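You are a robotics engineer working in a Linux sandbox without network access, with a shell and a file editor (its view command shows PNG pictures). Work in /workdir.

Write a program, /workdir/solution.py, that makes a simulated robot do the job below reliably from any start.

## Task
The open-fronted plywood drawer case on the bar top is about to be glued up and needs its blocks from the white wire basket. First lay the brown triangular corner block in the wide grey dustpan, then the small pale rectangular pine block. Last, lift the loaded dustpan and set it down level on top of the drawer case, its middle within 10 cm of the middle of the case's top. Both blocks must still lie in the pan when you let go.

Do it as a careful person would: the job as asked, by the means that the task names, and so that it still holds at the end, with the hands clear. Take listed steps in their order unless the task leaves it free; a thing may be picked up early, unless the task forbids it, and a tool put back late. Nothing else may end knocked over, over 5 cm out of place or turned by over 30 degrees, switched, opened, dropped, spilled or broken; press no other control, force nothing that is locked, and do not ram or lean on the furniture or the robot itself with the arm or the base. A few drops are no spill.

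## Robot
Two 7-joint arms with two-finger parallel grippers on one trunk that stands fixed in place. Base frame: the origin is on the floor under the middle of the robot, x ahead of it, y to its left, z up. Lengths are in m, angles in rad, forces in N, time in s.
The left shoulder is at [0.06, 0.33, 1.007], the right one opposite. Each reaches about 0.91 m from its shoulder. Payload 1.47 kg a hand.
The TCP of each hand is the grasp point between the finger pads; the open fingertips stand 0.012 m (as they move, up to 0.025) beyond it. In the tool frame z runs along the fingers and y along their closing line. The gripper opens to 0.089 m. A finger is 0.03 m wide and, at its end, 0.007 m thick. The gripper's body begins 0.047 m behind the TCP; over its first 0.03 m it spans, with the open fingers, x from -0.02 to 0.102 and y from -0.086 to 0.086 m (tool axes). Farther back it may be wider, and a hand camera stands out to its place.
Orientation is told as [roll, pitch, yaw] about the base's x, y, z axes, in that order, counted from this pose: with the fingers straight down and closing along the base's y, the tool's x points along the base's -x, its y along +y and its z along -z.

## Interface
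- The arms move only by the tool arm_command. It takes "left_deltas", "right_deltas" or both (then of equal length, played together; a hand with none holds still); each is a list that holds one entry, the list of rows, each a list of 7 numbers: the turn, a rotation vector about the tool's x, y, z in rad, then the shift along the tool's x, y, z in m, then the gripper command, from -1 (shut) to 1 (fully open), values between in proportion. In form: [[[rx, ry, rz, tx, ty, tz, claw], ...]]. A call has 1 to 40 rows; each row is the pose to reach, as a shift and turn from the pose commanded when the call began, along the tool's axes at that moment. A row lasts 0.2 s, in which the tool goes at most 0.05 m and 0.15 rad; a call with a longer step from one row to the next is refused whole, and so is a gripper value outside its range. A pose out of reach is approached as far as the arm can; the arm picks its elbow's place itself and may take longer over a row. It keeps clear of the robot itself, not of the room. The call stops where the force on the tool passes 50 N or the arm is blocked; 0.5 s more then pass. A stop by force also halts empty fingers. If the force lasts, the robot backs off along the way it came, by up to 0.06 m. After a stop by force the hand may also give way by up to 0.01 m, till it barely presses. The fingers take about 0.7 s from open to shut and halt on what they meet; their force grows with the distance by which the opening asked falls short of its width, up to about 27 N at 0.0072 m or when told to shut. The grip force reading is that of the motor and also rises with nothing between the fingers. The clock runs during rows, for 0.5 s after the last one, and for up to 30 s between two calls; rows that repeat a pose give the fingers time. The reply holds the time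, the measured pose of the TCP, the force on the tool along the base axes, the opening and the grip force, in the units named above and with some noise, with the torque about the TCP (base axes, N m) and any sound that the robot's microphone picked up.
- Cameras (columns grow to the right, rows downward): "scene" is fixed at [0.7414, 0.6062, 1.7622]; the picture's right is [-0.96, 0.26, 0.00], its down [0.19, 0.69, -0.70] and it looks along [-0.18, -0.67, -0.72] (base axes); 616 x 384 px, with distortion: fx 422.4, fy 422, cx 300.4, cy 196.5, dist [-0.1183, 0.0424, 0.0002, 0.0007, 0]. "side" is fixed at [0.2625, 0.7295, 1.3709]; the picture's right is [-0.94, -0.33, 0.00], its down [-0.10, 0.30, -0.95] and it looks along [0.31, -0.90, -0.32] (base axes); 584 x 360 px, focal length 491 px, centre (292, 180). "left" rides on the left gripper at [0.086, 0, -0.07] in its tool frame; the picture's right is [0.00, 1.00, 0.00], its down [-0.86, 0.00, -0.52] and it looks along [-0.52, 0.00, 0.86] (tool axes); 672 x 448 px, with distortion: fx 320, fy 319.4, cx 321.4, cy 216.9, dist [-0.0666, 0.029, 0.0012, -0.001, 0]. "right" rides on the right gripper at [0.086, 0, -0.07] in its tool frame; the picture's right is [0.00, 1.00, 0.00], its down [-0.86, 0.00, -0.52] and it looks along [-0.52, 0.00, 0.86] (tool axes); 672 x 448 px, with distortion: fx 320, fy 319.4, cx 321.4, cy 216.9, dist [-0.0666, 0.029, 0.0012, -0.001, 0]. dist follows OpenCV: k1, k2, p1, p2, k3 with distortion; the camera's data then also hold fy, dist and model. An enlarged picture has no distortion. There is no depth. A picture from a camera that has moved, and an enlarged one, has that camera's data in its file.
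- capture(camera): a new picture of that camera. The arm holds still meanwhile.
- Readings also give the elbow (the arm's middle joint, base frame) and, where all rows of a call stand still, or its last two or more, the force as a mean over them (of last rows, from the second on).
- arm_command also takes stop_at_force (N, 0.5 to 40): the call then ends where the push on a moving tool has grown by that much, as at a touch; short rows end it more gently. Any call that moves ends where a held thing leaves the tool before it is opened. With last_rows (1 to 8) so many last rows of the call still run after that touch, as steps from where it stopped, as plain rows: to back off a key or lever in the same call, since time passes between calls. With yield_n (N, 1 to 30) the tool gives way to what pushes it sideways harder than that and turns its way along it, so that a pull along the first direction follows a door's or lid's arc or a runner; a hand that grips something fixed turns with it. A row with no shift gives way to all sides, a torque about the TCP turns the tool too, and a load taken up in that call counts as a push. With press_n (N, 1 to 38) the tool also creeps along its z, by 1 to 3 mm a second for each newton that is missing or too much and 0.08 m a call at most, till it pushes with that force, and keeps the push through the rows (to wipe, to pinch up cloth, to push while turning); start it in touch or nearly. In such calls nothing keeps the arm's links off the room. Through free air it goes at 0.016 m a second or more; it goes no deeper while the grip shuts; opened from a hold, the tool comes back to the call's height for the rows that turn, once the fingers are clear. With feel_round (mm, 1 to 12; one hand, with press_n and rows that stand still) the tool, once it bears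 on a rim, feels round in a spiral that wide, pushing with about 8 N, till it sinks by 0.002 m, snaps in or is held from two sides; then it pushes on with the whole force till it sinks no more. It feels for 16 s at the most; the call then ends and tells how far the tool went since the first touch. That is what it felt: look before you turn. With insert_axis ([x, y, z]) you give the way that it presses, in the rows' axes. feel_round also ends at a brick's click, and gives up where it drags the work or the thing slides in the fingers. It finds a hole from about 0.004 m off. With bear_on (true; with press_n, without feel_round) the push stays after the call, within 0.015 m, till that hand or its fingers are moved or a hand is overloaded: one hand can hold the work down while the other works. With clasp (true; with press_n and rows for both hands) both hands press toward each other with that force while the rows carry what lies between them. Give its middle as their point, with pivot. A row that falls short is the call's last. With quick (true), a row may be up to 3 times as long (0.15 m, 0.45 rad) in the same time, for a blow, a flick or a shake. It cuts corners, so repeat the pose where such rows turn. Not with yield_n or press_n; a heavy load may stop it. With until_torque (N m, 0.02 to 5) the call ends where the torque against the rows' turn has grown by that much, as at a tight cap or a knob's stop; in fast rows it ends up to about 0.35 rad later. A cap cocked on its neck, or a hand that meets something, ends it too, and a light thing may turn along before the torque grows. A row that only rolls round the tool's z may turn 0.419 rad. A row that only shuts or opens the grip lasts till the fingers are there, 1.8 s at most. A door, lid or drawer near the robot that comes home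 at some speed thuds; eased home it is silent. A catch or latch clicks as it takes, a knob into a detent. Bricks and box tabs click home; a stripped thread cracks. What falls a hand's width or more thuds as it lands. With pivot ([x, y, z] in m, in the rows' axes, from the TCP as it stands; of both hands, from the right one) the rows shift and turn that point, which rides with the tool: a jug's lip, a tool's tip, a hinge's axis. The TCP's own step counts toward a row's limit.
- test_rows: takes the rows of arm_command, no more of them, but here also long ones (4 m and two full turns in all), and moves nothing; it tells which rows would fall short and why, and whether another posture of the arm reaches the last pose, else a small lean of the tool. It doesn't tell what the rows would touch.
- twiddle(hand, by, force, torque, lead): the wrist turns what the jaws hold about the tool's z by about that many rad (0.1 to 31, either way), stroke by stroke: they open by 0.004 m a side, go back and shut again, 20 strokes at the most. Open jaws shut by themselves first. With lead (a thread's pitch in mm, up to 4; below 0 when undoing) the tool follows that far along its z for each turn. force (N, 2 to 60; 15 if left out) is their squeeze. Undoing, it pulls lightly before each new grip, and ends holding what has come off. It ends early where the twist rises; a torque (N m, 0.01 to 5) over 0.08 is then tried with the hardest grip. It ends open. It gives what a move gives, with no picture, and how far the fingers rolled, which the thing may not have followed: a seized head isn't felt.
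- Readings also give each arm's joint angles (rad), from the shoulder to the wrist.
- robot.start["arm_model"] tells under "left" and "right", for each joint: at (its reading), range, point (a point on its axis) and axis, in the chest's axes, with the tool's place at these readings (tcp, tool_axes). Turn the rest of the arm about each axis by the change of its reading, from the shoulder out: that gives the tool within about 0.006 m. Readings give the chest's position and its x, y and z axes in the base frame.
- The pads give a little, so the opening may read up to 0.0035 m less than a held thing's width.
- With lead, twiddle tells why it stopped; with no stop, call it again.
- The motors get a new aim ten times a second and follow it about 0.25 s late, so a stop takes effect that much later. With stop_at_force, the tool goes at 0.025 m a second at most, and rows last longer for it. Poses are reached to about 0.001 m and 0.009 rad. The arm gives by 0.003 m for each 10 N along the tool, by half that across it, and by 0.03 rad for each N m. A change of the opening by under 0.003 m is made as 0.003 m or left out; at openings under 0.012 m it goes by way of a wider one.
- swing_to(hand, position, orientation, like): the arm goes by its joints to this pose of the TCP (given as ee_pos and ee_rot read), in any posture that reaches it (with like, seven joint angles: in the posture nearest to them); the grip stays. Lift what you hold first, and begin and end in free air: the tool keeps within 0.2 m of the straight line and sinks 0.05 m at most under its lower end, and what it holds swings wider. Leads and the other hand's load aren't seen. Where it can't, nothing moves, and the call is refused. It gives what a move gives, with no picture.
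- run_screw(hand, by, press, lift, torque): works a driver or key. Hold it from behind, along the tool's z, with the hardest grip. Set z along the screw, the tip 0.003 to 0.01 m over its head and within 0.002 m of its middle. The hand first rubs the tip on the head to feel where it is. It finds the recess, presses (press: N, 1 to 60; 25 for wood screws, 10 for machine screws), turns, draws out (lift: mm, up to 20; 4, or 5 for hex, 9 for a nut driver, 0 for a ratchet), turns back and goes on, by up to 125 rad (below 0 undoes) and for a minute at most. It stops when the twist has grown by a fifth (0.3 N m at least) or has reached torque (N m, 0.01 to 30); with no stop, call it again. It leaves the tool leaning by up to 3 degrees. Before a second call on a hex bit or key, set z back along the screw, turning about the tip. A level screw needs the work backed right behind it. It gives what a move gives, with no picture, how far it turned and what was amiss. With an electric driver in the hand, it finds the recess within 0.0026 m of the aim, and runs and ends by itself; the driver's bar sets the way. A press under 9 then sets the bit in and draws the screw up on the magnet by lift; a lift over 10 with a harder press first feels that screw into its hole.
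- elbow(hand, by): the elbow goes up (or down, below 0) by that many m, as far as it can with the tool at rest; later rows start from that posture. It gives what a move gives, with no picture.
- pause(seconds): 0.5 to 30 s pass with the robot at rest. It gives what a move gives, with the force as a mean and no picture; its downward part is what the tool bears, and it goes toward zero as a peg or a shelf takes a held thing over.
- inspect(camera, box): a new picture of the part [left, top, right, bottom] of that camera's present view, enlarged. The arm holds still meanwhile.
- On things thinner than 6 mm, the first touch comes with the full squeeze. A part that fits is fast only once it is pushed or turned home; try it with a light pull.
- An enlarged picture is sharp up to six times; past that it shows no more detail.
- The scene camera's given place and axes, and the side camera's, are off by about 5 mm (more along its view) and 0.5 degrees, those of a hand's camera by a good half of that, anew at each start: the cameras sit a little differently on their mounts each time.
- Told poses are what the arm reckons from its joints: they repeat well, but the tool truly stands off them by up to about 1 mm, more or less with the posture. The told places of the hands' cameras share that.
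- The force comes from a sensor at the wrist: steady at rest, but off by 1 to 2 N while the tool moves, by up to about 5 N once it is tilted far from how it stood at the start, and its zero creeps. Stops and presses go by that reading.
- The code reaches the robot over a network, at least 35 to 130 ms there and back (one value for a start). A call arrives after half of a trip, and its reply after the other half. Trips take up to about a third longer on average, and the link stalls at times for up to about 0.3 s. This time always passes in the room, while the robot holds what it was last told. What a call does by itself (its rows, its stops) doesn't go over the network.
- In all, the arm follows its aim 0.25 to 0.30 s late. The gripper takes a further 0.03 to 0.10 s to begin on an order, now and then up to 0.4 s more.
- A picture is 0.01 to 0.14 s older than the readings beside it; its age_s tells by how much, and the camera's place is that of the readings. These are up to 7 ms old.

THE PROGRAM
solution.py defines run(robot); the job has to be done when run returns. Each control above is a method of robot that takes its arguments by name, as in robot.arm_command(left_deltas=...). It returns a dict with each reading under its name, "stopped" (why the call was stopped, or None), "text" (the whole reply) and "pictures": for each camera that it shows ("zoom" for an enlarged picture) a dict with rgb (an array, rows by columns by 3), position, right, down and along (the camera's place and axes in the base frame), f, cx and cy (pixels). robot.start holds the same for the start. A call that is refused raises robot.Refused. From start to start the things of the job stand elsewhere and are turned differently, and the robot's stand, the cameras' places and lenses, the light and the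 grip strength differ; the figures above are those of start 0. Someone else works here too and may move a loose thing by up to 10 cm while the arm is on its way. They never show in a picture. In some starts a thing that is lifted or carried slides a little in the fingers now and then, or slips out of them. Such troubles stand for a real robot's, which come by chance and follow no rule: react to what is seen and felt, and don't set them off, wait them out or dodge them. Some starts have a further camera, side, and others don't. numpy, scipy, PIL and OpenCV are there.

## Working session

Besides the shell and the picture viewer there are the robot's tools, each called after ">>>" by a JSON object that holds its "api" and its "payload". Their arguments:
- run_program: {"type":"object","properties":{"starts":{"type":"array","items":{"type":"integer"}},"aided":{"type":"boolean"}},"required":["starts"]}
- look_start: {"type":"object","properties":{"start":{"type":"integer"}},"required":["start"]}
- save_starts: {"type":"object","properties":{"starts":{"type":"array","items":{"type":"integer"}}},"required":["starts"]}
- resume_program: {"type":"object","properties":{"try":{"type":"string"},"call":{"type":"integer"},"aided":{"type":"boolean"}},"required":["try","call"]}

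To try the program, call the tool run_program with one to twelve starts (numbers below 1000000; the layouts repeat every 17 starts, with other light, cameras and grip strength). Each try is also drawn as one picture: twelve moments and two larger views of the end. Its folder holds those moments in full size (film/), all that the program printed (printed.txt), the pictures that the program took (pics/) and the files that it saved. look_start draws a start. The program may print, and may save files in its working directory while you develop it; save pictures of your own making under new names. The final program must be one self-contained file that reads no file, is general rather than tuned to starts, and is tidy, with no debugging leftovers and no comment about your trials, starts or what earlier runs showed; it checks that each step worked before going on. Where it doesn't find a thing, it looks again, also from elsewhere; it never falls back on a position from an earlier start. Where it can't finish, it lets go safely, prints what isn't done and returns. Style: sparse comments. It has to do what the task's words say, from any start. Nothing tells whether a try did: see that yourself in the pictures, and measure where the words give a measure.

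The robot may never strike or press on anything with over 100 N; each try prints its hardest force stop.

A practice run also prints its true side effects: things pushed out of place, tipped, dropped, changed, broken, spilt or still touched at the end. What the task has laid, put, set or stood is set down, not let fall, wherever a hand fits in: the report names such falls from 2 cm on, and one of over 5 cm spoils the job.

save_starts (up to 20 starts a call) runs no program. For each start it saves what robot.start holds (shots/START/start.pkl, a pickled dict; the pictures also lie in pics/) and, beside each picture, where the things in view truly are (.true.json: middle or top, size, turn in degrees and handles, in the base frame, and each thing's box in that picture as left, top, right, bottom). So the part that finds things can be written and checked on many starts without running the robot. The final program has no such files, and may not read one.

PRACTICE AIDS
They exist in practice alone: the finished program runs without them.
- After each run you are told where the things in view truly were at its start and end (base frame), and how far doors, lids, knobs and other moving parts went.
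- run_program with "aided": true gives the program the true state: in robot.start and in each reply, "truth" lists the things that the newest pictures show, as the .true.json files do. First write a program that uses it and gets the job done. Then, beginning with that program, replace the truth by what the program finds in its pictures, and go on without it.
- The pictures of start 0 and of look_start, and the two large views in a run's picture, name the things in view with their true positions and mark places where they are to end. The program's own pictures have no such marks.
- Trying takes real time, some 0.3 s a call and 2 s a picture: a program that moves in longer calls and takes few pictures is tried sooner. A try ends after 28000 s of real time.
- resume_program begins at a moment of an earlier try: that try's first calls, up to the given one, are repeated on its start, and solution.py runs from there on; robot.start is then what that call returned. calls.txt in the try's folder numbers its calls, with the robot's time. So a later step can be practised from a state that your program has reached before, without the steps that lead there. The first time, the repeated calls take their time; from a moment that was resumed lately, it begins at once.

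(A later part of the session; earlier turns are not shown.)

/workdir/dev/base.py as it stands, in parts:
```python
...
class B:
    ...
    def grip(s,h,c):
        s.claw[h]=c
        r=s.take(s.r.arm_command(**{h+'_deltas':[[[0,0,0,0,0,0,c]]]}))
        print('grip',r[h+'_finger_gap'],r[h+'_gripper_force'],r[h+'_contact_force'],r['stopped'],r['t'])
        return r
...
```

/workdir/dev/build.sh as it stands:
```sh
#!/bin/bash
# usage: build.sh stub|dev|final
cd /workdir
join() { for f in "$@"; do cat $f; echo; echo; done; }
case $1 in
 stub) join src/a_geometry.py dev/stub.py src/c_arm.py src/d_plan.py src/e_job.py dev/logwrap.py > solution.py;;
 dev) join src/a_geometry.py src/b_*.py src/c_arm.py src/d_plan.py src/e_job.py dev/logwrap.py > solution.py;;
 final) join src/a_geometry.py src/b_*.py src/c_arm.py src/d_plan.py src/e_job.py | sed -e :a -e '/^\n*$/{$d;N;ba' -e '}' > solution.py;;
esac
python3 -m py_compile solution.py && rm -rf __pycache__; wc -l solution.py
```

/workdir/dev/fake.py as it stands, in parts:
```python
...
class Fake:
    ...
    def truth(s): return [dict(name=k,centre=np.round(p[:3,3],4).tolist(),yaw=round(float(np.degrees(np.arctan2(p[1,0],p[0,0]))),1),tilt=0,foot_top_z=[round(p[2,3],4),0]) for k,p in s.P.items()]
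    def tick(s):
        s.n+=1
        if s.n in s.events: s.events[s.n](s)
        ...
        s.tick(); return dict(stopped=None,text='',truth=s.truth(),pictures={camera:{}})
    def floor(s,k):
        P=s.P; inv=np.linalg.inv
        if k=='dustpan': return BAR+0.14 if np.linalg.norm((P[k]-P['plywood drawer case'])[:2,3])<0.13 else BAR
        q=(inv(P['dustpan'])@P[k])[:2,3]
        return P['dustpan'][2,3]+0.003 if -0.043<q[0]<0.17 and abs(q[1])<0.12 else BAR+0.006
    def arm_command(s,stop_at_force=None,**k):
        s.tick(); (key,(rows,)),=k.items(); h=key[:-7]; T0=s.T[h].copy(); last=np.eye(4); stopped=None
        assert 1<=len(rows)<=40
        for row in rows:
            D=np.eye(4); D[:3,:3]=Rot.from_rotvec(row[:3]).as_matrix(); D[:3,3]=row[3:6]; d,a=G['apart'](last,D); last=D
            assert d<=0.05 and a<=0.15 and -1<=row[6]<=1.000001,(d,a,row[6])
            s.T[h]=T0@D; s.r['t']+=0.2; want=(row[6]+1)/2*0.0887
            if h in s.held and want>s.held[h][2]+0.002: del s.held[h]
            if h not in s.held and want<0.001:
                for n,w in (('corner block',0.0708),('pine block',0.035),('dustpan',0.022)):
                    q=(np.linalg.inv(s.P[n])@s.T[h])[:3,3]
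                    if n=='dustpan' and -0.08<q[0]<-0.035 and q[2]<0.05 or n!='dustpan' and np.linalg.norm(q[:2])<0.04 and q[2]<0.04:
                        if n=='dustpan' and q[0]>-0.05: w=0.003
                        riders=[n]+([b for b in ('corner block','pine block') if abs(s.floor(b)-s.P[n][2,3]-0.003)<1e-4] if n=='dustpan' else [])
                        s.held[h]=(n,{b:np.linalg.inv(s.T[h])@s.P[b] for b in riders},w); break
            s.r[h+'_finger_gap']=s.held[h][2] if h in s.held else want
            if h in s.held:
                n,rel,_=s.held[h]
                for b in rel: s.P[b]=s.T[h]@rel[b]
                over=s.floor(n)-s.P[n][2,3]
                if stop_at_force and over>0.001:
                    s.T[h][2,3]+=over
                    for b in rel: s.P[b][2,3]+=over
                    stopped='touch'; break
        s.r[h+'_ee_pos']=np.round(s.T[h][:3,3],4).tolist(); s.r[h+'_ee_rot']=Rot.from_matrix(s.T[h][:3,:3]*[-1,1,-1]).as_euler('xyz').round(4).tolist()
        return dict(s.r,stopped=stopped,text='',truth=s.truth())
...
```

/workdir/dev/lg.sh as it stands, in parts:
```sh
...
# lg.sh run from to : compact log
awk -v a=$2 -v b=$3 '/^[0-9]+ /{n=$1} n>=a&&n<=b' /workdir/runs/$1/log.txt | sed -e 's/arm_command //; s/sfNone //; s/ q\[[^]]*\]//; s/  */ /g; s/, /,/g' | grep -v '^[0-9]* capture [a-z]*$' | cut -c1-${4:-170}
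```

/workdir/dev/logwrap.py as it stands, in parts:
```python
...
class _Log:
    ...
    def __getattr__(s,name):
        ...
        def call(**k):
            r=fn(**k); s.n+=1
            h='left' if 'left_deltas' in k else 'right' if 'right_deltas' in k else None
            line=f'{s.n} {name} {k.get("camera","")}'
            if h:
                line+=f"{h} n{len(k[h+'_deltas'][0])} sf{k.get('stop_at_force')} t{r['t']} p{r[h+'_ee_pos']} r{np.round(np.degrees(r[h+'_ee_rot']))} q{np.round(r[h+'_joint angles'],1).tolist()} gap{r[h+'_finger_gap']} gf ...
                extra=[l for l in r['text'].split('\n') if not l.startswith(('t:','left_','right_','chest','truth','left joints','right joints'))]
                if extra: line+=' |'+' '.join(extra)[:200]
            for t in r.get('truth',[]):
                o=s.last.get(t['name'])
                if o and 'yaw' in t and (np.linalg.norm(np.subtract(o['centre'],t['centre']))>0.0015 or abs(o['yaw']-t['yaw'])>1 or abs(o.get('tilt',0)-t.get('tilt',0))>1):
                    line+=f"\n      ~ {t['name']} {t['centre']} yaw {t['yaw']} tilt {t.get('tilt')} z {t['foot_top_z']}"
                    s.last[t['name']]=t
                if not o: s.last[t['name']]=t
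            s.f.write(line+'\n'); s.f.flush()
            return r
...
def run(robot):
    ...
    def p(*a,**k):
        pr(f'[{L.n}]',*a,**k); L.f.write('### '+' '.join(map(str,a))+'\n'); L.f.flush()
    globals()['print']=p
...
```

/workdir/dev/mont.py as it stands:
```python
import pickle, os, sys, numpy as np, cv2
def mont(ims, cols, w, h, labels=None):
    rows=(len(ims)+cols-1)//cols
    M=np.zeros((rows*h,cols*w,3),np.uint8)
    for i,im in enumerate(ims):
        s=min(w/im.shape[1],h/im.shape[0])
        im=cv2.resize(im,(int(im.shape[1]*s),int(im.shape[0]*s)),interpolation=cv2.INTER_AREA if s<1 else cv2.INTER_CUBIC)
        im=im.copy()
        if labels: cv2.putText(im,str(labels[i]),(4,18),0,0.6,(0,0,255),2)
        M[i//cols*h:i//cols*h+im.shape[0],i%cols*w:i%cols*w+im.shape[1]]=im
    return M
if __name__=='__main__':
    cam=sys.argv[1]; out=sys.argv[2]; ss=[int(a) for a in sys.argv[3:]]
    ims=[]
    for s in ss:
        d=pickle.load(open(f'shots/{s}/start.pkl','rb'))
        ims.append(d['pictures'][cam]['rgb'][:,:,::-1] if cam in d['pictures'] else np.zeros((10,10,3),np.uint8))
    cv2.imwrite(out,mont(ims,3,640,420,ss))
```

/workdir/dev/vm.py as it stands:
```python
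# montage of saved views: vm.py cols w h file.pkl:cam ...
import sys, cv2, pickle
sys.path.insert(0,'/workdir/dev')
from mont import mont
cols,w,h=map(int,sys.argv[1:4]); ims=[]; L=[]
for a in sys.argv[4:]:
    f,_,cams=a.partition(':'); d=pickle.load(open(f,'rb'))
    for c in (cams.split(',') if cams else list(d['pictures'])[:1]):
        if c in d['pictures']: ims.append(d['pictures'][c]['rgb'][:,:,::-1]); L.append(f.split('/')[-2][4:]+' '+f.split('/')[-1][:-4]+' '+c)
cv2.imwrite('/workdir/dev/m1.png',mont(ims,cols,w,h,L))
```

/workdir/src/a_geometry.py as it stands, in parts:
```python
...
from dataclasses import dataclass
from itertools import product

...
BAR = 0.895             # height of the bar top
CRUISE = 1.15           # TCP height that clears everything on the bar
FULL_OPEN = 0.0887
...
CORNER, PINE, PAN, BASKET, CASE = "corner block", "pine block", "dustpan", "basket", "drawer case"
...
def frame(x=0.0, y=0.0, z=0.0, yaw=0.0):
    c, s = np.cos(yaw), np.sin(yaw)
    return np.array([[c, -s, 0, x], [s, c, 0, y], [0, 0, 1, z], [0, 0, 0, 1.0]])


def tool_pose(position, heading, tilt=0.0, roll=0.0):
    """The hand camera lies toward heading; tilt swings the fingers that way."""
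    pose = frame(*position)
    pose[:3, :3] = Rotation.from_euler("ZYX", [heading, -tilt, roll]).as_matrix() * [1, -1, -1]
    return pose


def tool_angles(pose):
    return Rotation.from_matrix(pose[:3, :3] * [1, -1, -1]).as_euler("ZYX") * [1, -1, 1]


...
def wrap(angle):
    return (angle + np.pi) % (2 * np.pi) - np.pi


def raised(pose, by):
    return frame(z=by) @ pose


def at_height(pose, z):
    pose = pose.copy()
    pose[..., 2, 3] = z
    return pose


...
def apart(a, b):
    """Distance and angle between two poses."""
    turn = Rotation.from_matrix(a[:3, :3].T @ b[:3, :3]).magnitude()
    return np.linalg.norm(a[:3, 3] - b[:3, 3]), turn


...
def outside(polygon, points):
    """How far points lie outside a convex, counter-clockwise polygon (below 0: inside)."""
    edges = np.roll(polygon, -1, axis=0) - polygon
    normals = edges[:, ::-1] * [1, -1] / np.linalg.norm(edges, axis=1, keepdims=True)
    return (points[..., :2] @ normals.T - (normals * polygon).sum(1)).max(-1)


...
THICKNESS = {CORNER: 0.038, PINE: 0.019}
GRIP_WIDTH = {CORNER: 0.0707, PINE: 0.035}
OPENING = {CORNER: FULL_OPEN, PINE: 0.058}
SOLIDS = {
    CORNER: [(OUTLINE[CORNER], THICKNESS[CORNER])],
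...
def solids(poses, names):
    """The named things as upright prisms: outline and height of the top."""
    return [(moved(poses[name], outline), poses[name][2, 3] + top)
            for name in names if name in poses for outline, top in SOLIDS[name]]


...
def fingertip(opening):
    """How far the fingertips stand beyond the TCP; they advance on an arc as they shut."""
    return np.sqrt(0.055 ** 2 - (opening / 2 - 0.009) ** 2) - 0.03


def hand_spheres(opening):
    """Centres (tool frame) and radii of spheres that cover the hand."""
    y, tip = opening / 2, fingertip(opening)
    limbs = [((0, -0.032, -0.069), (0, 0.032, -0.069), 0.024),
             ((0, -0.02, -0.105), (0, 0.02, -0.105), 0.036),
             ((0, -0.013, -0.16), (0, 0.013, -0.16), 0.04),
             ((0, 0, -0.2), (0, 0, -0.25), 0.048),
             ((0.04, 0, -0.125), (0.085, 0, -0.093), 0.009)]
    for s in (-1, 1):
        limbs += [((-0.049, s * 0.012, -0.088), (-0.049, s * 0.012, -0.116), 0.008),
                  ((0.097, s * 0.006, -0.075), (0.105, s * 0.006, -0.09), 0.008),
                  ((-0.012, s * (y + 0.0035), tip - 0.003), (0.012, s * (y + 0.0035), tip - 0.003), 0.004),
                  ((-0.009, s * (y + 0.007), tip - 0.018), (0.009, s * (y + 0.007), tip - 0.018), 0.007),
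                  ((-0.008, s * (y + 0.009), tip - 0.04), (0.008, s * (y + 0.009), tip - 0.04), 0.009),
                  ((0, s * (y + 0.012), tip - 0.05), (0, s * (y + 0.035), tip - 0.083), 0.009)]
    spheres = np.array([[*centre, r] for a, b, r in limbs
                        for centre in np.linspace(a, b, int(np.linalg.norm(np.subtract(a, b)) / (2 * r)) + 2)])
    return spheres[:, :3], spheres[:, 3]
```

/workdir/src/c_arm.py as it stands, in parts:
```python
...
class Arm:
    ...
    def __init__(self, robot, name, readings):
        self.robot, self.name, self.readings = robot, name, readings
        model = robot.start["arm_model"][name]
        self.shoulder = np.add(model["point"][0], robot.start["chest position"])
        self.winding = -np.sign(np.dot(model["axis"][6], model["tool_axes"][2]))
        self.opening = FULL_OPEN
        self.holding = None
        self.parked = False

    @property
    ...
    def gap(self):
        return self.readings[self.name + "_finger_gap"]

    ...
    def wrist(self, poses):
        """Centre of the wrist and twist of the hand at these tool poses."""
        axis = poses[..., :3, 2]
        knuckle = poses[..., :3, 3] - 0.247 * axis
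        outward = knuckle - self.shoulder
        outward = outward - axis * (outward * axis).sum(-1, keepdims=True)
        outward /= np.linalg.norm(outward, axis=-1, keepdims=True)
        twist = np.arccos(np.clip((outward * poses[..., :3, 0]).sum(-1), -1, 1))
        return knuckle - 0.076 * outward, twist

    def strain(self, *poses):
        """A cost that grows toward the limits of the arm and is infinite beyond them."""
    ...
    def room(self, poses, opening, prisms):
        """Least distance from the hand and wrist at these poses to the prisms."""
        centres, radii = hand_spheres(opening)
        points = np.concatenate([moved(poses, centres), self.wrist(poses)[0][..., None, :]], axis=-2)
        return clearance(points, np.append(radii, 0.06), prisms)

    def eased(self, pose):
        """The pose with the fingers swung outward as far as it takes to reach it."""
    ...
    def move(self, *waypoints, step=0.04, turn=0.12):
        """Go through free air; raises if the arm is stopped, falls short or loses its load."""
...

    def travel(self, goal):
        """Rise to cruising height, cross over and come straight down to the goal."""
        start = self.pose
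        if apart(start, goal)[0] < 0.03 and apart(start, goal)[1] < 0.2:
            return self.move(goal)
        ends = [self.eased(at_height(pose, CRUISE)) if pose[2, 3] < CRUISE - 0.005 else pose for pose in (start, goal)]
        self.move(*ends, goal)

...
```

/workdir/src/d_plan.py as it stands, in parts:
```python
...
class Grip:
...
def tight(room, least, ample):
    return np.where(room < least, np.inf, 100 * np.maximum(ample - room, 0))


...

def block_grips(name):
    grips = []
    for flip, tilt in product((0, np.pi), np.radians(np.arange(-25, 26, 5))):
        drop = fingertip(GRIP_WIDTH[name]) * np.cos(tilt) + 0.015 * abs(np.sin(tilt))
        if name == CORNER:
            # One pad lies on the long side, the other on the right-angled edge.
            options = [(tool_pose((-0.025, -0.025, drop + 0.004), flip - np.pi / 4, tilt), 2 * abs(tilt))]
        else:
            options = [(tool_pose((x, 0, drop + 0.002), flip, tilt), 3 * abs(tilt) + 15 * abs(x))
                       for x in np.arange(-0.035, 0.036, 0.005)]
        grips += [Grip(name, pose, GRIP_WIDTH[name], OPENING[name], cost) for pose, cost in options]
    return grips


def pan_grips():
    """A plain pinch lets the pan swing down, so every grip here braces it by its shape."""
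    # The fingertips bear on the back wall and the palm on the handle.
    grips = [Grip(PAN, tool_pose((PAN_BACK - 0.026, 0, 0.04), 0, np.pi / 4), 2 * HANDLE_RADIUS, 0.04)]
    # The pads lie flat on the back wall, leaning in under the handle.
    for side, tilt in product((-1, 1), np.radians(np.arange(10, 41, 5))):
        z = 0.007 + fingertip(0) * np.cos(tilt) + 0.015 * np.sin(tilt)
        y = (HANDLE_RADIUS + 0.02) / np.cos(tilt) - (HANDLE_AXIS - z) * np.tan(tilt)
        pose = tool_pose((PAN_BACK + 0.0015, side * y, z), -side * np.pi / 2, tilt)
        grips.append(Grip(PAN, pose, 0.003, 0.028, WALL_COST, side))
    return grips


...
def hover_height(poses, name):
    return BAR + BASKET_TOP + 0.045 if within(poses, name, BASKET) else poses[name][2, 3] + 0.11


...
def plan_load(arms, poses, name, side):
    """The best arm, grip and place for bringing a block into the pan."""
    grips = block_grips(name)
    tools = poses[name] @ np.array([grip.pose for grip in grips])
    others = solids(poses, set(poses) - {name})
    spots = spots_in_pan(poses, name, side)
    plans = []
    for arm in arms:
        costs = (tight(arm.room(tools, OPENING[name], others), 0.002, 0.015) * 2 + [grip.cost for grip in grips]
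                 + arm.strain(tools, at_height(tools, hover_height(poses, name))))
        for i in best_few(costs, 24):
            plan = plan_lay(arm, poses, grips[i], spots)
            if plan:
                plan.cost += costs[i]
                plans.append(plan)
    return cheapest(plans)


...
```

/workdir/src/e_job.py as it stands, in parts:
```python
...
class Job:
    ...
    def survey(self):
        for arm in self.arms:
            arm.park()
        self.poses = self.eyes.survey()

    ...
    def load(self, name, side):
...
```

```bash
cd /workdir; grep arm_command runs/012_start18/log.txt | sed -e 's/arm_command //; s/ gap.*|/ |/; s/ gap.*//' | sed -n '1,24p' | cut -c1-150; ls runs/012_start18/*.pkl | xargs -n1 basename | tr '\n' ' '; python3 dev/vm.py 2 800 500 runs/012_start18/v00_survey.pkl:scene runs/012_start18/v0{6,7}_*.pkl:scene runs/012_start18/v08_*.pkl:scene; python3 -c "
import pickle,numpy as np
st=pickle.load(open('shots/0/start.pkl','rb')); m=st['arm_model']['right']
for k in m: print(k,np.round(m[k],3).tolist())"
```

```text
1 left n23 sfNone t5.4 p[0.4114, 0.4739, 1.392] r[ -0.  58. 133.] q[0.0, -0.3, -0.8, 1.4, 0.9, 1.8, -1.3]
2 left n3 sfNone t6.7 p[0.4193, 0.5202, 1.4102] r[  0.  63. 146.] q[-0.0, -0.3, -0.8, 1.4, 0.9, 1.6, -1.2]
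3 right n23 sfNone t12.1 p[0.4035, -0.5031, 1.4007] r[   1.   58. -133.] q[0.7, 0.2, -2.0, 1.2, 1.3, 2.2, -1.4]
4 right n3 sfNone t13.3 p[0.4195, -0.5207, 1.4104] r[  -1.   63. -146.] q[0.7, 0.3, -2.3, 1.3, 1.6, 2.2, -1.3]
8 right n16 sfNone t18.6 p[0.3779, -0.0349, 1.1118] r[   0.  -10. -135.] q[1.4, 1.5, -2.5, 1.4, 1.3, 2.6, -1.1]
10 right n1 sfNone t19.7 p[0.3752, -0.0351, 1.1116] r[   0.  -10. -135.] q[1.4, 1.5, -2.5, 1.4, 1.3, 2.6, -1.1]
11 right n26 sf5 t25.6 p[0.3743, -0.0345, 0.9862] r[  -0.  -10. -135.] q[1.6, 1.8, -2.4, 1.8, 1.4, 2.5, -1.1]
13 right n20 sfNone t30.6 p[0.4205, -0.5174, 1.4123] r[   1.   63. -144.] q[1.0, 0.3, -2.4, 1.3, 1.4, 2.1, -1.3]
17 right n18 sfNone t36.3 p[0.361, 0.029, 1.113] r[  -0.  -20. -134.] q[1.4, 1.3, -2.3, 1.0, 1.4, 2.7, -0.7]
19 right n1 sfNone t37.3 p[0.3587, 0.0286, 1.1123] r[  -0.  -20. -134.] q[1.4, 1.3, -2.4, 1.0, 1.4, 2.7, -0.7]
20 right n25 sf5 t43.0 p[0.3589, 0.0282, 0.9874] r[  -0.  -20. -134.] q[1.6, 1.7, -2.3, 1.5, 1.4, 2.6, -0.9]
22 right n1 sfNone t44.0 p[0.3589, 0.0282, 0.9874] r[  -0.  -20. -134.] q[1.6, 1.7, -2.3, 1.5, 1.4, 2.6, -0.9]
23 right n13 sf5 t47.3 p[0.3581, 0.0288, 0.9272] r[   0.  -20. -134.] q[1.6, 1.8, -2.2, 1.6, 1.5, 2.5, -0.8]
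24 right n1 sfNone t49.1 p[0.3584, 0.0287, 0.9269] r[   0.  -20. -134.] q[1.6, 1.8, -2.2, 1.6, 1.5, 2.5, -0.8]
25 right n3 sfNone t50.4 p[0.358, 0.0284, 0.947] r[   0.  -20. -134.] q[1.6, 1.7, -2.2, 1.6, 1.4, 2.5, -0.9]
26 right n7 sfNone t52.4 p[0.3586, 0.0298, 1.112] r[   0.  -20. -134.] q[1.4, 1.3, -2.3, 1.0, 1.4, 2.6, -0.7]
27 right n17 sfNone t56.7 p[0.3815, -0.4955, 1.1237] r[ -0. -20. 130.] q[0.5, 1.2, -2.2, 1.5, 0.9, 2.5, -0.7] |the right upper arm leant on something,
30 right n6 sfNone t58.9 p[0.3832, -0.4947, 1.0138] r[  0. -20. 130.] q[0.6, 1.4, -2.2, 1.9, 1.0, 2.4, -0.7] |the right upper arm leant on something, 
33 right n1 sfNone t60.0 p[0.3842, -0.4937, 0.9946] r[  0. -20. 130.] q[0.6, 1.5, -2.1, 1.9, 1.0, 2.3, -0.7] |the right upper arm leant on something, 
34 right n18 sf3 t64.0 p[0.3839, -0.4951, 0.925] r[  0. -20. 130.] q[0.6, 1.6, -2.0, 2.0, 1.1, 2.3, -0.7] |the right upper arm leant on something, up 
35 right n1 sfNone t65.1 p[0.3838, -0.4953, 0.9251] r[  0. -20. 130.] q[0.6, 1.6, -2.0, 2.0, 1.1, 2.3, -0.7]
36 right n5 sfNone t66.7 p[0.3838, -0.4949, 1.005] r[  0. -20. 130.] q[0.6, 1.4, -2.1, 1.9, 1.0, 2.3, -0.7]
37 right n23 sfNone t72.0 p[0.4193, -0.5207, 1.4106] r[   0.   63. -146.] q[0.8, 0.3, -2.3, 1.4, 1.5, 2.1, -1.3]
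v00_survey.pkl v01_corner.pkl v02_corner.pkl v03_survey.pkl v04_corner.pkl v05_corner.pkl v06_dustpan.pkl v07_dustpan.pkl v08_survey.pkl v09_survey.pkl v10_survey.pkl v11_survey.pkl v12_survey.pkl v13_survey.pkl v14_survey.pkl v15_survey.pkl at [1.311, -0.623, -0.454, 1.577, -0.304, 2.117, -2.37]
range [[-3.054, 3.054], [-2.025, 2.059], [-3.054, 3.054], [-0.052, 3.159], [-3.054, 3.054], [-1.658, 3.107], [-3.054, 3.054]]
point [[0.06, -0.33, 0.0], [0.06, -0.33, 0.0], [0.016, -0.495, 0.238], [0.048, -0.464, 0.266], [0.246, -0.303, 0.506], [0.246, -0.303, 0.506], [0.301, -0.25, 0.41]]
axis [[0.0, 0.0, 1.0], [-0.966, 0.257, 0.0], [-0.15, -0.564, 0.812], [-0.777, 0.575, 0.256], [0.612, 0.597, 0.519], [-0.698, 0.716, -0.0], [0.0, 0.0, -1.0]]Traceback (most recent call last):
  File "/workdir/dev/vm.py", line 7, in <module>
    f,_,cams=a.partition(':'); d=pickle.load(open(f,'rb'))
                                             ~~~~^^^^^^^^
FileNotFoundError: [Errno 2] No such file or directory: 'runs/012_start18/v06_*.pkl'
Traceback (most recent call last):
  File "<string>", line 4, in <module>
    for k in m: print(k,np.round(m[k],3).tolist())
                        ~~~~~~~~^^^^^^^^
numpy._core._exceptions._UFuncOutputCastingError: Cannot cast ufunc 'multiply' output from dtype('float64') to dtype('bool') with casting rule 'same_kind'
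```

View /workdir/dev/m1.png

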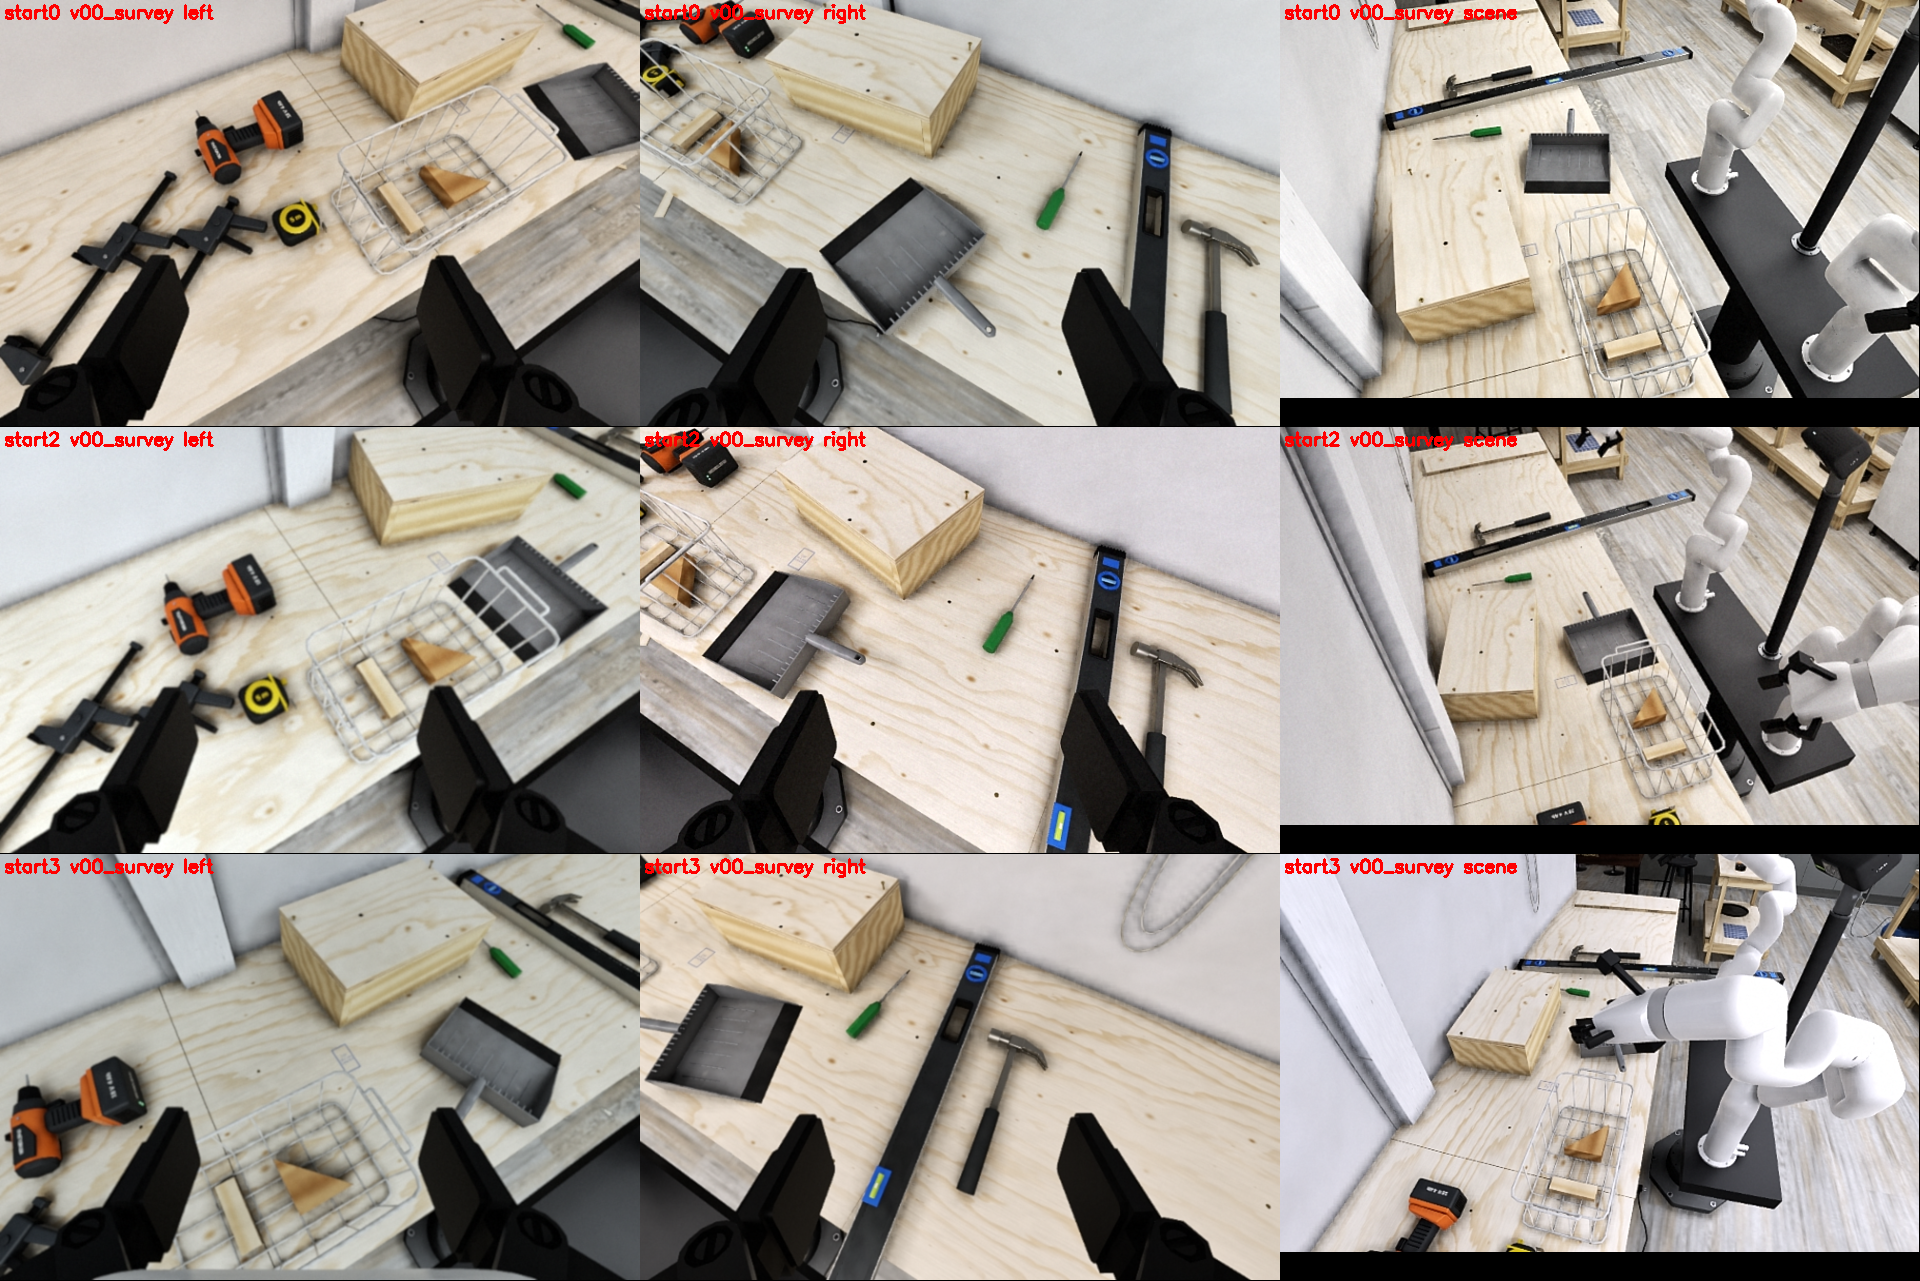

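```bash
cd /workdir; python3 - <<'EOF'
p='/workdir/src/c_arm.py'; s=open(p).read()
a=s.index("    def travel(")
s=s[:a]+'''    def raise_elbow(self):
        """Keep the elbow at its highest, so that the links stay off the things on the bar."""
        axis = unit(self.wrist(self.pose)[0] - self.shoulder)
        elbow = self.readings[self.name + "_elbow"] - self.shoulder
        elbow -= axis * (elbow @ axis)
        sag = np.linalg.norm(elbow) * np.linalg.norm(axis[:2]) - elbow[2]
        print(f"sag {sag:.3f}")
        if sag > 0.015:
            self.readings.update(self.robot.elbow(hand=self.name, by=float(sag)))

    def swing(self, goal):
        """Go by the joints into the posture that has the elbow up."""
        bearing = self.bearing(self.wrist(goal)[0])
        like = [-self.winding * bearing, 0.3, 0, 1.2, 0, 1.8, self.winding * wrap(tool_angles(goal)[0] - bearing)]
        angles = Rotation.from_matrix(goal[:3, :3] * [-1, 1, -1]).as_euler("xyz")
        try:
            self.readings.update(self.robot.swing_to(
                hand=self.name, position=goal[:3, 3].tolist(), orientation=angles.tolist(), like=list(map(float, like))))
        except self.robot.Refused as e:
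            print("swing refused", e)
        shift, angle = apart(self.pose, goal)
        if shift > 0.005 or angle > 0.05:
            self.move(goal)

    def travel(self, goal):
        """Rise to cruising height, cross over and come straight down to the goal."""
        start = self.pose
        shift, angle = apart(start, goal)
        if shift < 0.005 and angle < 0.03:
            return
        if np.linalg.norm((goal - start)[:2, 3]) < 0.03 and angle < 0.5:
            return self.move(goal)
        first, last = (self.eased(at_height(pose, CRUISE)) if pose[2, 3] < CRUISE - 0.005 else pose
                       for pose in (start, goal))
        if self.holding:
            self.move(first, last)
        else:
            if first is not start:
                self.move(first)
            self.swing(last)
        self.raise_elbow()
        if last is not goal:
            self.move(goal)

    def overlook(self):
        side = np.sign(self.shoulder[1])
        self.travel(tool_pose((0.45, side * 0.26, 1.41), 0, 1.0))

    def park(self):
        side = np.sign(self.shoulder[1])
        self.travel(tool_pose((0.42, side * 0.56, 1.38), -side * 0.6, 1.0))
'''
s=s.replace("        self.parked = False\n","")
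s=s.replace("""        outward = outward - axis * (outward * axis).sum(-1, keepdims=True)
        outward /= np.linalg.norm(outward, axis=-1, keepdims=True)
""","""        outward = unit(outward - axis * (outward * axis).sum(-1, keepdims=True))
""")
open(p,'w').write(s)
p='/workdir/src/a_geometry.py'; s=open(p).read()
s=s.replace('''def raised(''','''def unit(vectors):
    return vectors / np.linalg.norm(vectors, axis=-1, keepdims=True)


def raised(''')
s=s.replace("normals = edges[:, ::-1] * [1, -1] / np.linalg.norm(edges, axis=1, keepdims=True)","normals = unit(edges[:, ::-1] * [1, -1])")
s=s.replace("CRUISE = 1.15 ","CRUISE = 1.17 ")
s=s.replace("GRIP_WIDTH = {CORNER: 0.0707, PINE: 0.035}\nOPENING = {CORNER: FULL_OPEN, PINE: 0.058}\n","")
s=s.replace("def hand_spheres(opening):","@cache\ndef hand_spheres(opening):").replace("from itertools","from functools import cache\nfrom itertools")
open(p,'w').write(s)
p='/workdir/src/d_plan.py'; s=open(p).read()
a=s.index("def block_grips("); b=s.index("def pan_grips(")
s=s[:a]+'''def pinches(name):
    """Ways to pinch a block: place and heading of the tool, width, and cost."""
    if name == PINE:
        return [((x, 0), 0, 0.035, 15 * abs(x)) for x in np.arange(-0.04, 0.041, 0.005)]
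    # Either one pad lies on the long side and the other on the right-angled edge, or both wedge an acute corner.
    ways = [((-0.025, -0.025), -np.pi / 4, 0.0707, 0)]
    for (tip, heading), depth in product((((0.05, -0.05), 7 * np.pi / 8), ((-0.05, 0.05), -3 * np.pi / 8)), (0.06, 0.08)):
        place = tip + (depth - 0.015) * np.array([np.cos(heading), np.sin(heading)])
        ways.append((place, heading, 2 * depth * np.tan(np.pi / 8), WEDGE_COST))
    return ways


WEDGE_COST = 2.0


@cache
def block_grips(name):
    grips = []
    for (place, heading, width, cost), flip, tilt, lift in product(
            pinches(name), (0, np.pi), np.radians(np.arange(-25, 26, 5)), (0.004, 0.022) if name == CORNER else (0.002,)):
        z = lift + fingertip(width) * np.cos(tilt) + 0.015 * abs(np.sin(tilt))
        for play in (0.022, 0.012):
            grips.append(Grip(name, tool_pose((*place, z), heading + flip, tilt), width, min(width + play, FULL_OPEN),
                              cost + 2.5 * abs(tilt) + 80 * lift + 100 * (0.022 - play)))
    return grips


'''+s[b:]
s=s.replace('''        costs = (tight(arm.room(tools, OPENING[name], others), 0.002, 0.015) * 2 + [grip.cost for grip in grips]
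                 + arm.strain(tools, at_height(tools, hover_height(poses, name))))
''','''        rooms = np.empty(len(grips))
        for opening in set(openings):
            rooms[openings == opening] = arm.room(tools[openings == opening], opening, others)
        costs = (tight(rooms, 0.002, 0.015) * 2 + [grip.cost for grip in grips]
                 + arm.strain(tools, at_height(tools, hover_height(poses, name))))
''').replace('''    others = solids(poses, set(poses) - {name})
    spots =''','''    openings = np.array([grip.opening for grip in grips])
    others = solids(poses, set(poses) - {name})
    spots =''')
open(p,'w').write(s)
p='/workdir/src/e_job.py'; s=open(p).read()
s=s.replace('''        for arm in self.arms:
            arm.park()
        self.poses''','''        for arm in self.arms:
            arm.overlook()
        self.poses''')
open(p,'w').write(s)
p='/workdir/dev/logwrap.py'; s=open(p).read()
s=s.replace("else 'right' if 'right_deltas' in k else None","else 'right' if 'right_deltas' in k else k.get('hand')").replace("n{len(k[h+'_deltas'][0])}","n{len(k.get(h+'_deltas',[[]])[0])}").replace(" gap{r[h+'_finger_gap']}"," e{r[h+'_elbow'][2]:.2f} gap{r[h+'_finger_gap']}")
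s=s.replace("pr(f'[{L.n}]',*a,**k);","(str(a[0]).startswith(('sag','#')) or pr(f'[{L.n}]',*a,**k));")
open(p,'w').write(s)
p='/workdir/dev/fake.py'; s=open(p).read()
s=s.replace("    def floor(s,k):",'''    def swing_to(s,hand,position,orientation,like):
        s.tick(); s.T[hand]=frame(*position); s.T[hand][:3,:3]=Rot.from_euler('xyz',orientation).as_matrix()*[-1,1,-1]
        s.r[hand+'_ee_pos']=position; s.r[hand+'_ee_rot']=orientation; s.r[hand+'_joint angles']=like
        return dict(s.r,stopped=None,text='',truth=s.truth())
    def elbow(s,hand,by): s.tick(); return dict(s.r,stopped=None,text='',truth=s.truth())
    def floor(s,k):''')
s=s.replace("if n=='dustpan' and q[0]>-0.05: w=0.003","if n=='dustpan' and q[0]>-0.05: w=0.003\n                        if n=='corner block' and np.linalg.norm(q[:2]+0.025)>0.004: w=0.828*(0.015+min(np.linalg.norm(q[:2]-[.05,-.05]),np.linalg.norm(q[:2]-[-.05,.05])))").replace("np.linalg.norm(q[:2])<0.04 and q[2]<0.04","np.linalg.norm(q[:2])<0.045 and q[2]<0.05")
open(p,'w').write(s)
EOF
dev/build.sh stub; time python3 dev/fake.py 1 5 2>&1 | tail; cat > dev/gripmap.py <<'EOF'
import pickle,types,numpy as np,time
exec(''.join(open(f'/workdir/src/{n}.py').read() for n in ('a_geometry','c_arm','d_plan')))
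st=pickle.load(open('/workdir/shots/2/start.pkl','rb')); arm=Arm(types.SimpleNamespace(start=st),'left',st)
B=frame(0.49,0.26,BAR)
def best(P,name):
    grips=block_grips(name); tools=P[name]@np.array([g.pose for g in grips]); op=np.array([g.opening for g in grips]); rooms=np.empty(len(grips)); oth=solids(P,set(P)-{name})
    for o in set(op): rooms[op==o]=arm.room(tools[op==o],o,oth)
    rooms[~np.isfinite(arm.strain(tools))]=-1
    return rooms.max()
for name,xs,ys in ((CORNER,np.arange(-.045,.046,.015),np.arange(-.125,.001,.025)),(PINE,np.arange(-.04,.041,.02),np.arange(-.03,.161,.02))):
    print(name,'x',np.round(xs,3))
    for y in ys:
        row=[]
        for x in xs:
            P={BASKET:B,name:B@frame(x,y,0.006,-np.pi/2 if name==CORNER else 0)}
            if name==CORNER: P[PINE]=B@frame(0,0.07,0.006)
            row.append(round(best(P,name)*1000))
        print(f'{y:.3f}',row)
EOF
python3 dev/gripmap.py
```

```text
818 solution.py
== start 1
[102] Done.
   t 55
== start 5
[130] Done.
   t 67
corner block x [-0.045 -0.03  -0.015  0.     0.015  0.03   0.045]
-0.125 [13, 11, 11, 22, 19, 11, 8]
-0.100 [13, 14, 14, 22, 21, 26, 14]
-0.075 [13, 14, 14, 22, 21, 26, 21]
-0.050 [13, 14, 14, 22, 21, 26, 22]
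-0.025 [7, 10, 11, 13, 19, 26, 23]
-0.000 [7, 10, 9, 9, 19, 26, 25]
pine block x [-0.04 -0.02  0.    0.02  0.04]
-0.030 [15, 15, 12, 11, 11]
-0.010 [15, 15, 12, 11, 11]
0.010 [15, 15, 12, 11, 11]
0.030 [15, 15, 12, 11, 11]
0.050 [15, 15, 12, 11, 11]
0.070 [15, 15, 12, 11, 11]
0.090 [15, 15, 12, 11, 11]
0.110 [0, 0, 0, 0, 0]
0.130 [-18, -18, -18, -18, -18]
0.150 [-19, -29, -29, -29, -19]
real	0m10.038s
user	0m9.286s
sys	0m0.305s
```

>>> {"api": "run_program", "payload": {"starts": [22,18,21], "aided": true}}

```text
start 22: the program ran to its end; ended at 173 s after 123 calls; force stops 0; side effects: none; picture: runs/013_start22/film.png
truly, at the start (base frame, m): corner block middle [0.488, 0.235, 0.92], turned -93.0 degrees; dustpan middle [0.507, -0.092, 0.927], turned -83.0 degrees; pine block middle [0.494, 0.374, 0.91], turned -4.0 degrees; plywood drawer case middle [0.861, -0.077, 0.965], turned -92.0 degrees; freezer basket middle [0.488, 0.304, 0.98], turned -4.0 degrees; dishwasher start button middle [0.35, -0.17, 0.819], slid to -0.0 (shut 0.0, open 0.002)
truly, at the end (base frame, m): corner block middle [0.872, -0.15, 1.059], turned -108.0 degrees; dustpan middle [0.826, -0.077, 1.068], turned -2.0 degrees; pine block middle [0.878, -0.04, 1.049], turned -33.0 degrees; plywood drawer case middle [0.861, -0.077, 0.965], turned -92.0 degrees
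truly, parts that move: dishwasher start button slides from 0 (shut) to 2 (open) mm: -0 at the start, -0 to -0 on the way, -0 at the end; started screw slides from 0 (shut) to 16 (open) mm: 0.1 at the start, 0.1 to 0.1 on the way, 0.1 at the end; half driven screw slides from 0 (shut) to 16 (open) mm: 9.7 at the start, 9.7 to 9.7 on the way, 9.7 at the end; dishwasher door turns from 0 (shut) to 88 (open) degrees: 0 at the start, 0 to 0 on the way, 0 at the end; short bar clamp trigger turns from 0 (shut) to 24 (open) degrees: -0 at the start, -0 to -0 on the way, -0 at the end; short bar clamp release button slides from 0 (shut) to 3 (open) mm: -0 at the start, -0 to -0 on the way, -0 at the end; short bar clamp jaw slides from 0 (shut) to 167 (open) mm: 15 at the start, 15 to 15 on the way, 15 at the end; tape hook slides from 0 (shut) to 600 (open) mm: -0 at the start, -0 to -0 on the way, -0 at the end
[123] Done.

start 18: the program ran to its end; ended at 133 s after 92 calls; force stops 0; side effects: none; picture: runs/013_start18/film.png
truly, at the start (base frame, m): corner block middle [0.4, -0.06, 0.92], turned -90.0 degrees; dustpan middle [0.417, -0.456, 0.927], turned -80.0 degrees; pine block middle [0.4, 0.08, 0.91], turned 0.0 degrees; plywood drawer case middle [0.815, -0.454, 0.965], turned -93.0 degrees; freezer basket middle [0.4, 0.01, 0.98], turned 0.0 degrees; tape hook middle [0.433, 0.238, 0.917], slid to -0.0 (shut 0.0, open 0.6); tape measure lock middle [0.48, 0.234, 0.917], slid to 0.0 (shut 0.0, open 0.013); heavy program button middle [0.25, -0.208, 0.815], slid to -0.0 (shut 0.0, open 0.002); normal program button middle [0.25, -0.232, 0.815], slid to -0.0 (shut 0.0, open 0.002); eco program button middle [0.25, -0.255, 0.815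], slid to -0.0 (shut 0.0, open 0.002); tape measure middle [0.468, 0.281, 0.917], turned -90.0 degrees
truly, at the end (base frame, m): corner block middle [0.728, -0.471, 1.059], turned 172.0 degrees; dustpan middle [0.791, -0.415, 1.067], turned -83.0 degrees; pine block middle [0.847, -0.458, 1.049], turned -53.0 degrees; plywood drawer case middle [0.815, -0.454, 0.965], turned -93.0 degrees
truly, parts that move: tape hook slides from 0 (shut) to 600 (open) mm: -0 at the start, -0 to -0 on the way, -0 at the end; tape measure lock slides from 0 (shut) to 13 (open) mm: 0 at the start, 0 to 0 on the way, 0 at the end; heavy program button slides from 0 (shut) to 2 (open) mm: -0 at the start, -0 to -0 on the way, -0 at the end; normal program button slides from 0 (shut) to 2 (open) mm: -0 at the start, -0 to -0 on the way, -0 at the end; eco program button slides from 0 (shut) to 2 (open) mm: -0 at the start, -0 to -0 on the way, -0 at the end; started screw slides from 0 (shut) to 16 (open) mm: 0.1 at the start, 0.1 to 0.1 on the way, 0.1 at the end; dishwasher door turns from 0 (shut) to 88 (open) degrees: 0 at the start, 0 to 0 on the way, 0 at the end; short bar clamp trigger turns from 0 (shut) to 24 (open) degrees: -0 at the start, -0 to -0 on the way, -0 at the end
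[92] Done.

start 21: the program ran to its end; ended at 133 s after 93 calls; force stops 0; side effects: none; picture: runs/013_start21/film.png
truly, at the start (base frame, m): corner block middle [0.45, 0.49, 0.92], turned -90.0 degrees; dustpan middle [0.426, 0.069, 0.927], turned -2.0 degrees; pine block middle [0.45, 0.63, 0.91], turned 0.0 degrees; plywood drawer case middle [0.825, 0.171, 0.965], turned 94.0 degrees; dishwasher start button middle [0.3, 0.08, 0.819], slid to -0.0 (shut 0.0, open 0.002); cancel button middle [0.3, 0.175, 0.815], slid to -0.0 (shut 0.0, open 0.002); rinse program button middle [0.3, 0.224, 0.815], slid to -0.0 (shut 0.0, open 0.002)
truly, at the end (base frame, m): corner block middle [0.845, 0.102, 1.058], turned -101.0 degrees; dustpan middle [0.79, 0.167, 1.068], turned 4.0 degrees; pine block middle [0.835, 0.212, 1.049], turned -40.0 degrees; plywood drawer case middle [0.825, 0.171, 0.965], turned 94.0 degrees
truly, parts that move: dishwasher start button slides from 0 (shut) to 2 (open) mm: -0 at the start, -0 to -0 on the way, -0 at the end; cancel button slides from 0 (shut) to 2 (open) mm: -0 at the start, -0 to -0 on the way, -0 at the end; rinse program button slides from 0 (shut) to 2 (open) mm: -0 at the start, -0 to -0 on the way, -0 at the end; tape hook slides from 0 (shut) to 600 (open) mm: -0 at the start, -0 to -0 on the way, -0 at the end; tape measure lock slides from 0 (shut) to 13 (open) mm: 0 at the start, 0 to 0 on the way, 0 at the end; short bar clamp trigger turns from 0 (shut) to 24 (open) degrees: -0 at the start, -0 to -0 on the way, -0 at the end; short bar clamp jaw slides from 0 (shut) to 167 (open) mm: 15 at the start, 15 to 15 on the way, 15 at the end; cordless driver trigger slides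 from 0 (shut) to 8 (open) mm: -0 at the start, -0 to -0 on the way, -0 at the end
[93] Done.
```

```bash
cd /workdir; cat > dev/ana.py <<'EOF'
import sys,re,numpy as np
from scipy.spatial.transform import Rotation as Rot
for run in sys.argv[1:]:
    print('==',run); T={}; held={}; hand=None; sags=[]; n=0; tool={}; rel={}
    for l in open(run+'/log.txt'):
        m=re.match(r'(\d+) (\w+) ',l)
        if m:
            n=int(m[1]); m2=re.search(r'(left|right) n\d+ sf(\S+) t(\S+) p\[(.*?)\] r\[(.*?)\].* gap(\S+) gf(\S+)',l)
            if m2:
                hand=m2[1]; P=np.eye(4); P[:3,3]=eval(m2[4]); P[:3,:3]=Rot.from_euler('xyz',[float(v) for v in m2[5].split()],degrees=True).as_matrix()*[-1,1,-1]; tool[hand]=P
                was=held.get(hand); held[hand]=float(m2[7])>8
                if held[hand] and not was: print(f'  {n} grip {hand} gap {m2[6]} gf {m2[7]}'); rel={}; g0=float(m2[6])
                elif held[hand] and abs(float(m2[6])-g0)>0.0015: print(f'  {n}   gap now {m2[6]}'); g0=float(m2[6])
                if '|' in l and 'changed by as much' not in l: print(f'  {n} NOTE',l.split('|')[1].strip()[:150])
        elif l.startswith('### sag'): sags.append(float(l.split()[2]))
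        elif l.startswith('###'): print(f'  {n}',l.strip()[:200])
        elif l.strip().startswith('~'):
            m=re.match(r'\s+~ (.*?) \[(.*?)\] yaw (\S+) tilt (\S+)',l); name=m[1]; c=np.array(eval(m[2])); yaw=float(m[3]); tilt=m[4]
            if hand and held.get(hand):
                r=(np.linalg.inv(tool[hand])@[*c,1])[:3]
                if name in rel and np.linalg.norm(r-rel[name][0])>0.0045 or (tilt not in('None',) and float(tilt)>3 and name=='dustpan'):
                    print(f'  {n}   in hand: {name} shift {np.round(r-rel.get(name,[r])[0],3)} tilt {tilt} z {c[2]}'); rel[name]=(r,)
                rel.setdefault(name,(r,))
            elif name not in T or np.linalg.norm(c-T[name][0])>0.006 or abs(yaw-T[name][1])>3:
                print(f'  {n} moved: {name} -> {c} yaw {yaw} tilt {tilt}', f'from {T[name]}' if name in T else '', 'tcp dist',round(np.linalg.norm(tool[hand][:3,3]-c),3))
            T[name]=(c,yaw)
    print('  sags max',max(sags,default=0),'n>15mm',sum(s>0.015 for s in sags))
EOF
python3 dev/ana.py runs/013_*
```

```text
== runs/013_start18
  14 grip right gap 0.0707 gf 28.2
  42 grip right gap 0.0348 gf 27.6
  70 grip right gap 0.003 gf 25.3
  92 ### Done.
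  sags max 0.004 n>15mm 0
== runs/013_start21
  15 grip left gap 0.0707 gf 27.7
  43 grip left gap 0.0351 gf 27.4
  70 moved: dustpan -> [0.429 0.069 0.927] yaw -2.0 tilt 0  tcp dist 0.073
  71 grip left gap 0.0221 gf 28.4
  93 ### Done.
  sags max 0.023 n>15mm 1
== runs/013_start22
  14 grip right gap 0.0028 gf 25.4
  45 grip left gap 0.0708 gf 28.1
  73 grip left gap 0.0352 gf 28.5
  101 grip right gap 0.022 gf 28.3
  123 ### Done.
  sags max 0.001 n>15mm 0
```

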